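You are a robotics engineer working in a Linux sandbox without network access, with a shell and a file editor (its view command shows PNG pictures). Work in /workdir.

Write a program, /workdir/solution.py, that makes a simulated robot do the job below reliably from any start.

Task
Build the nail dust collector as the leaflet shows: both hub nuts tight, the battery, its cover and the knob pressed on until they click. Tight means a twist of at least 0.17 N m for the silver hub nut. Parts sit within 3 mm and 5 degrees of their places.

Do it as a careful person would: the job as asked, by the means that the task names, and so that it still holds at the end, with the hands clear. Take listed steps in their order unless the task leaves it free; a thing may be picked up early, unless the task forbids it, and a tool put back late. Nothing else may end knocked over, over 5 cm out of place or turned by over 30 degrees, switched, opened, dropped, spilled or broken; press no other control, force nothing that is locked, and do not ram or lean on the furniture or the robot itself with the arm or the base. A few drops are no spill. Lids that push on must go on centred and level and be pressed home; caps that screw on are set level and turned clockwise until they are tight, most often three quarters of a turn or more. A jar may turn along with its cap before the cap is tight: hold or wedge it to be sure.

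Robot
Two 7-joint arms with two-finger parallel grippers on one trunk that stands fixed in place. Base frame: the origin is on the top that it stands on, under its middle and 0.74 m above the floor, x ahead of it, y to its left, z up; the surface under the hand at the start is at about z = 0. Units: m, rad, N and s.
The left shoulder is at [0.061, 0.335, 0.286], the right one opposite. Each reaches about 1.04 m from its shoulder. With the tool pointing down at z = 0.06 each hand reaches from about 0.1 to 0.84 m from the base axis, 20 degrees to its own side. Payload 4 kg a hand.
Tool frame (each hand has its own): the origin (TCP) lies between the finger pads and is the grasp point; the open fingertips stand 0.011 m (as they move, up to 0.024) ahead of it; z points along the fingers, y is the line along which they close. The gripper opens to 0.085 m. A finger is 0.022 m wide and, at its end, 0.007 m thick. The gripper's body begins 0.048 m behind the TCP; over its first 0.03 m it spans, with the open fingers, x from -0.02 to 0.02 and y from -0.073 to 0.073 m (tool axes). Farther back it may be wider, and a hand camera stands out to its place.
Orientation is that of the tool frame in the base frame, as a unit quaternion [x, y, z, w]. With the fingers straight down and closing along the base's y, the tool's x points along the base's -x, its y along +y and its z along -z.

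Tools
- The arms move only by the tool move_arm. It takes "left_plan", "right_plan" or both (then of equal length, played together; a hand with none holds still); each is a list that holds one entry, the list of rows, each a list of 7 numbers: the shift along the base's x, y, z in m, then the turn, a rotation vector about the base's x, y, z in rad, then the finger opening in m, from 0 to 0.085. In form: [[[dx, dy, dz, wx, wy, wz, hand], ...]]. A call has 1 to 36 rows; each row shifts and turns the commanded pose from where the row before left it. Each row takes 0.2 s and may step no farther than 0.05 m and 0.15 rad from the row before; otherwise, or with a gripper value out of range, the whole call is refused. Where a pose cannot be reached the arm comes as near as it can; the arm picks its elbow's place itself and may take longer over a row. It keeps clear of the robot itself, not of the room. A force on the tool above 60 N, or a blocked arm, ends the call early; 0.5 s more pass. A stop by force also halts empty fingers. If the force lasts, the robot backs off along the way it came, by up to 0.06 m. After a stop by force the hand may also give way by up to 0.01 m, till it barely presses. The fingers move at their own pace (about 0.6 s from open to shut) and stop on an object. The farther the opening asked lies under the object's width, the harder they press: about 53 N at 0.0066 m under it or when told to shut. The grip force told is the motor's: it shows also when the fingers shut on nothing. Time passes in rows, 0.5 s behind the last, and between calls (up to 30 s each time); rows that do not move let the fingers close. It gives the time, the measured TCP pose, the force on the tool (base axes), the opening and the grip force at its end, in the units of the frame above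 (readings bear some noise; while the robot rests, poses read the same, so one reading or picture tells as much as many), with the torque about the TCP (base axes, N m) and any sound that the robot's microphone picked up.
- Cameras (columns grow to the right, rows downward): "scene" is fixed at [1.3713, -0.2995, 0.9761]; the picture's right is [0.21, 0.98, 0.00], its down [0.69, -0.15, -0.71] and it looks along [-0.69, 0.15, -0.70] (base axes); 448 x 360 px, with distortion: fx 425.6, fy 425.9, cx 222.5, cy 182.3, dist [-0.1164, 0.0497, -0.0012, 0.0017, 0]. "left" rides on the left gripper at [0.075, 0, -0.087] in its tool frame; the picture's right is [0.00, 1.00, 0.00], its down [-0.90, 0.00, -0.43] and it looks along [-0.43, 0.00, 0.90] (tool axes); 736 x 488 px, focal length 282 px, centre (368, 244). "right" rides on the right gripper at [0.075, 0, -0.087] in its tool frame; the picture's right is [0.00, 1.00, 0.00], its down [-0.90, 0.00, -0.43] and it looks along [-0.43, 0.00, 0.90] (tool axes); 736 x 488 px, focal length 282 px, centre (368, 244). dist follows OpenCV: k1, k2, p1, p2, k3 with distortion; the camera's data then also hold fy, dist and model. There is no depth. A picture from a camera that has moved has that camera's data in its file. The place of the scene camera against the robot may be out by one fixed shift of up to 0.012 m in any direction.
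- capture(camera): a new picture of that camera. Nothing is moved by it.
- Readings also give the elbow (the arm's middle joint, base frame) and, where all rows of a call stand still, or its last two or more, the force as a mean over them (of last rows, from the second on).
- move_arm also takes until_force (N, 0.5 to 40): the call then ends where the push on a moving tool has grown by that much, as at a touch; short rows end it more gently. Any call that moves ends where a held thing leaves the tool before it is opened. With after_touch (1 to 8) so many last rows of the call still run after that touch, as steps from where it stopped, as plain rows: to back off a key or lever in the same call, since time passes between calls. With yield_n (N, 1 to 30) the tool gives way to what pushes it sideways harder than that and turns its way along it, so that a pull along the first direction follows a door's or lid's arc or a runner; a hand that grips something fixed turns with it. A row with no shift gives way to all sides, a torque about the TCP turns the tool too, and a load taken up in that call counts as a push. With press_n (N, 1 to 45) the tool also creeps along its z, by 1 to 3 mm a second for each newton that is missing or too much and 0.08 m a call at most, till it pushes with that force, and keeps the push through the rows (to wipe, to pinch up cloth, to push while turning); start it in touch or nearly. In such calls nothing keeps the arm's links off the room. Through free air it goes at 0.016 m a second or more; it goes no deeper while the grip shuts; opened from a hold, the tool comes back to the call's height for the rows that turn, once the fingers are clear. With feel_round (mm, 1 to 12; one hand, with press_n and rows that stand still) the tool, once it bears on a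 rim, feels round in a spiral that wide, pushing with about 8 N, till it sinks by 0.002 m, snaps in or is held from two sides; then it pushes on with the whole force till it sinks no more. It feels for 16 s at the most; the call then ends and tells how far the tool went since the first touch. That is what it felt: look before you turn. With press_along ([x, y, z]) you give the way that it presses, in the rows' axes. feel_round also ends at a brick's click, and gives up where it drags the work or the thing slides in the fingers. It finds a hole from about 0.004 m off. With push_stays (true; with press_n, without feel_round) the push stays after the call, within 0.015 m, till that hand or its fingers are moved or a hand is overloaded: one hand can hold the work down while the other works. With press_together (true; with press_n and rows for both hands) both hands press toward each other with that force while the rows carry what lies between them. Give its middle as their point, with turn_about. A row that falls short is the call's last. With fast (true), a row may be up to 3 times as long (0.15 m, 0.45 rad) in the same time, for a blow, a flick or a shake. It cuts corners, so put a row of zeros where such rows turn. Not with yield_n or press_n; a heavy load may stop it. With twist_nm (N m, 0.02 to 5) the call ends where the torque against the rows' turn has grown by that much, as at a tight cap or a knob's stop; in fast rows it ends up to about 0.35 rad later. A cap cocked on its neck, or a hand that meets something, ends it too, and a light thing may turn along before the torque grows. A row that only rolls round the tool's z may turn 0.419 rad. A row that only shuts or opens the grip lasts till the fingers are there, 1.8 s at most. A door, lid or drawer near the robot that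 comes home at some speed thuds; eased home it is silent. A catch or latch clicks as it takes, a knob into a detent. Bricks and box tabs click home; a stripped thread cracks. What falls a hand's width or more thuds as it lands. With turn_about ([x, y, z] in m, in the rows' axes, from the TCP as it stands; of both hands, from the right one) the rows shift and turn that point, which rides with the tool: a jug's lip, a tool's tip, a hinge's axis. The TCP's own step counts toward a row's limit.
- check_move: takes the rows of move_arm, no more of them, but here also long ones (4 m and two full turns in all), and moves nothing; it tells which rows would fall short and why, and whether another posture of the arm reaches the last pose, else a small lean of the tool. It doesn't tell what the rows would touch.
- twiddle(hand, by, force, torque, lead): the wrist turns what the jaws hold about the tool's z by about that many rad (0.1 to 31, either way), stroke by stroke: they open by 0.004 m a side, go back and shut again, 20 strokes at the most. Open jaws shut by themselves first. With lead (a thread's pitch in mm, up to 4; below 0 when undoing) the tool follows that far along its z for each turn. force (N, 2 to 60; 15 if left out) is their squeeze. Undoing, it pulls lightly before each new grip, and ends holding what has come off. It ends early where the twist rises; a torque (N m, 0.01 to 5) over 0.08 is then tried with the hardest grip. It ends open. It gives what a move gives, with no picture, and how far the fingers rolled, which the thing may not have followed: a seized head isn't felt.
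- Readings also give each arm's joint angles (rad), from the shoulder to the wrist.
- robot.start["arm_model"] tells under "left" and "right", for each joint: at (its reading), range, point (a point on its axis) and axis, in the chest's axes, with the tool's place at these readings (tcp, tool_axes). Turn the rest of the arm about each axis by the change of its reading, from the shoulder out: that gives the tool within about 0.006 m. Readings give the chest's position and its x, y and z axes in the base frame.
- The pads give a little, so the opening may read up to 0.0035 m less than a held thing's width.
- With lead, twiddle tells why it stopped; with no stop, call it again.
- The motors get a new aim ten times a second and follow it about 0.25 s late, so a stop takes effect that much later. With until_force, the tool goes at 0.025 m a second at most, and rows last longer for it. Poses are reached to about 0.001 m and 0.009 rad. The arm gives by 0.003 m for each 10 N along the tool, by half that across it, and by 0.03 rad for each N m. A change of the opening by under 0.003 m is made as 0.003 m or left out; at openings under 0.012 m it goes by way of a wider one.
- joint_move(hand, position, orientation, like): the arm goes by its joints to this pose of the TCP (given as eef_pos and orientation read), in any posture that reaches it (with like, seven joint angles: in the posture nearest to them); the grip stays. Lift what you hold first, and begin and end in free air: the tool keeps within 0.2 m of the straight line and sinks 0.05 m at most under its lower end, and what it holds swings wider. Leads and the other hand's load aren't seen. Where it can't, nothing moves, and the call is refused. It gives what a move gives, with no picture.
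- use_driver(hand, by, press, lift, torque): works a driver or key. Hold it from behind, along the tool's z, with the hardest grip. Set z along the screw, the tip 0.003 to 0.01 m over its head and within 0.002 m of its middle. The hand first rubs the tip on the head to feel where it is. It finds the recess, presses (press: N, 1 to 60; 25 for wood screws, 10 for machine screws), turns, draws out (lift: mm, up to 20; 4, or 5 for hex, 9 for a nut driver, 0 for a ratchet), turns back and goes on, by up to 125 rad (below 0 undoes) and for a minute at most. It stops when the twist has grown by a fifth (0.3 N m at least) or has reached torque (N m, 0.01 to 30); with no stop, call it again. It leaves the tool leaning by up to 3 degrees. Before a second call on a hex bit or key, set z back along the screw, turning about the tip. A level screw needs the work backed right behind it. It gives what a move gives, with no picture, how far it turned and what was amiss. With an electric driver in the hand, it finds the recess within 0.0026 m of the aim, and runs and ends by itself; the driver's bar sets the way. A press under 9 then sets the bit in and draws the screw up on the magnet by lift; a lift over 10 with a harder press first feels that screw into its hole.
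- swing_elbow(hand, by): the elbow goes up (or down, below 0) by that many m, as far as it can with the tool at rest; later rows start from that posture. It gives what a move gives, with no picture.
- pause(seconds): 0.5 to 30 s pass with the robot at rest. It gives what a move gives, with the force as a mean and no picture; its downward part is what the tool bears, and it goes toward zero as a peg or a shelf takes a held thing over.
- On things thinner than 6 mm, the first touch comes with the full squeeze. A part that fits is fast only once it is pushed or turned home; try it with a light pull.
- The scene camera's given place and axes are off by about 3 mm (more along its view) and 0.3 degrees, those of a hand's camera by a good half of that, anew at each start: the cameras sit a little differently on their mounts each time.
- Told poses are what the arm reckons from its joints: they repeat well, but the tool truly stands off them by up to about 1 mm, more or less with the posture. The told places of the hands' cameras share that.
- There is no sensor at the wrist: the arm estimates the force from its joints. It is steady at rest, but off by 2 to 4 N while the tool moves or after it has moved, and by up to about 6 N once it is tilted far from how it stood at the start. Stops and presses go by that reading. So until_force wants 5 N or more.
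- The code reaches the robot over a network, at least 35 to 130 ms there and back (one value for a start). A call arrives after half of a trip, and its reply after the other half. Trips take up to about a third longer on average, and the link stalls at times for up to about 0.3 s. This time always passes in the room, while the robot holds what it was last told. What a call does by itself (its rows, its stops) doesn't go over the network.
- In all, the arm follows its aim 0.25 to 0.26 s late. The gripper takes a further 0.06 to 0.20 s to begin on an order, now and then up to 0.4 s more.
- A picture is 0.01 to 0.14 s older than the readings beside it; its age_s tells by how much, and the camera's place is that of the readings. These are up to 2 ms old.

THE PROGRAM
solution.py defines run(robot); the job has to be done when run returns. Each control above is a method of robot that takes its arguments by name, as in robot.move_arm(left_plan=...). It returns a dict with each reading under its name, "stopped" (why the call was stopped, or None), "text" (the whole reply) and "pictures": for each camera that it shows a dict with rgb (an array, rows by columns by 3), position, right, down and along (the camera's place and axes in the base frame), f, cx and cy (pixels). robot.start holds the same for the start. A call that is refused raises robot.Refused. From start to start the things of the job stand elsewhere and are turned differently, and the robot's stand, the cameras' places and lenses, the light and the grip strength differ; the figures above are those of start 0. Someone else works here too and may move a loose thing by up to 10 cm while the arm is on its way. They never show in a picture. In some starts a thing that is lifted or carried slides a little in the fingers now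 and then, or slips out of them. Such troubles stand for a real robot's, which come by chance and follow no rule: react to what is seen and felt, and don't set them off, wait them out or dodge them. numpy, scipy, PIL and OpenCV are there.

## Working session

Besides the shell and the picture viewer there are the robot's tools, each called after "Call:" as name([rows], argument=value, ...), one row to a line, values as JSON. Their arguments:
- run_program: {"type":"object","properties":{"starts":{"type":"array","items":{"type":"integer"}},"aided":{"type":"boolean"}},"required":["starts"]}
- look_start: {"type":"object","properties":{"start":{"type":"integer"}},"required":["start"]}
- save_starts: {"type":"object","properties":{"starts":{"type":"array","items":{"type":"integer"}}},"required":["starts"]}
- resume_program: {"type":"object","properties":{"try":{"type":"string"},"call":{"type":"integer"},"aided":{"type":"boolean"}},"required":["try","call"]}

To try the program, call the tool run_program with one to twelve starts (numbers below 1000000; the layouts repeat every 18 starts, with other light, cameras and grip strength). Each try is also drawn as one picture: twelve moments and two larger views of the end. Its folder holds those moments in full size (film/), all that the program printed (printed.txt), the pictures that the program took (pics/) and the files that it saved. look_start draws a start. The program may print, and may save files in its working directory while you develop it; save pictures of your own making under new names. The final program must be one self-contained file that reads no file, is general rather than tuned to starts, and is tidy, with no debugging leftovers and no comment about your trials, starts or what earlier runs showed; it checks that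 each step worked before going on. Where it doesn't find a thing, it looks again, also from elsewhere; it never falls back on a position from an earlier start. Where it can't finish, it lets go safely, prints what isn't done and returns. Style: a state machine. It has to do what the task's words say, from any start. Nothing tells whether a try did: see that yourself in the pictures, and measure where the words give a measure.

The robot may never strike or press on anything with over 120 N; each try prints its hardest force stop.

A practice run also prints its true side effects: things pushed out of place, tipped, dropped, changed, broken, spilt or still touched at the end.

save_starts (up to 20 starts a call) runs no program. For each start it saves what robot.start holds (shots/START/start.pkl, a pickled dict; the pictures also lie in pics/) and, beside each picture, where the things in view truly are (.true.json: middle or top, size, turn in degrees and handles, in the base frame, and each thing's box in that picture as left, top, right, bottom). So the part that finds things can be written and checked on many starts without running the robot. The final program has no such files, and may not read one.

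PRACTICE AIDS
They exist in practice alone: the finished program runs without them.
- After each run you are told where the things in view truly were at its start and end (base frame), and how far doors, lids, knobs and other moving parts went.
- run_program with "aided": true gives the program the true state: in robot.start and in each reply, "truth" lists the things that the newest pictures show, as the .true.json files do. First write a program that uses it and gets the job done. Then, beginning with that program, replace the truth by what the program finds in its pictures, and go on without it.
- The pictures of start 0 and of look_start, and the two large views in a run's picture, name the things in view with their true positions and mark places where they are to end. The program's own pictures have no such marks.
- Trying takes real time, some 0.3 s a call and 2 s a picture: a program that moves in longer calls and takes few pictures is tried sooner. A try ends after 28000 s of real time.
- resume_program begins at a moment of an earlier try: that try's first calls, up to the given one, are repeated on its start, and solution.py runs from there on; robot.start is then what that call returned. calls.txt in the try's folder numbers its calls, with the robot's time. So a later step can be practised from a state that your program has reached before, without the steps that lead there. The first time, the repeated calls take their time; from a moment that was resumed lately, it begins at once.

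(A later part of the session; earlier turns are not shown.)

View /workdir/v/b.png

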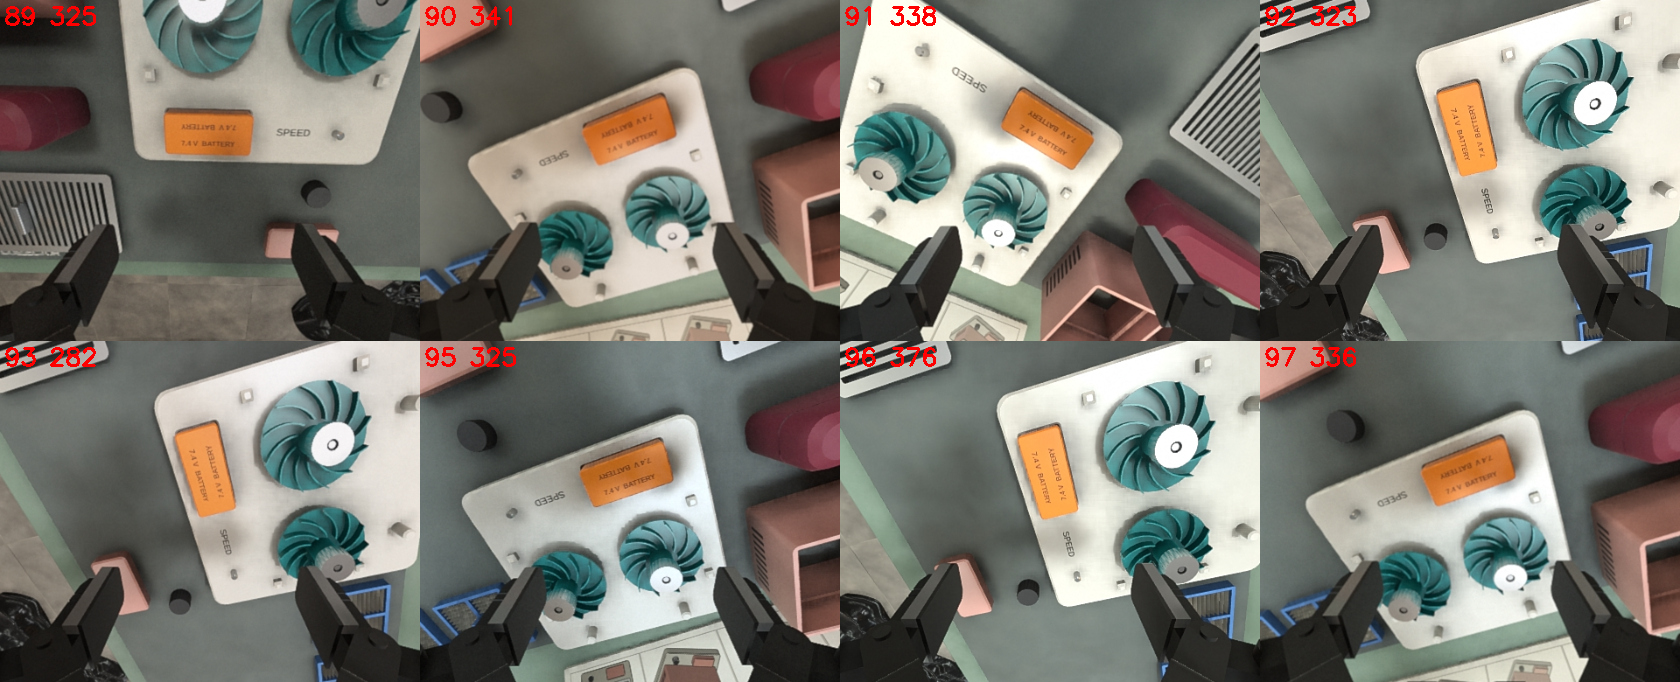

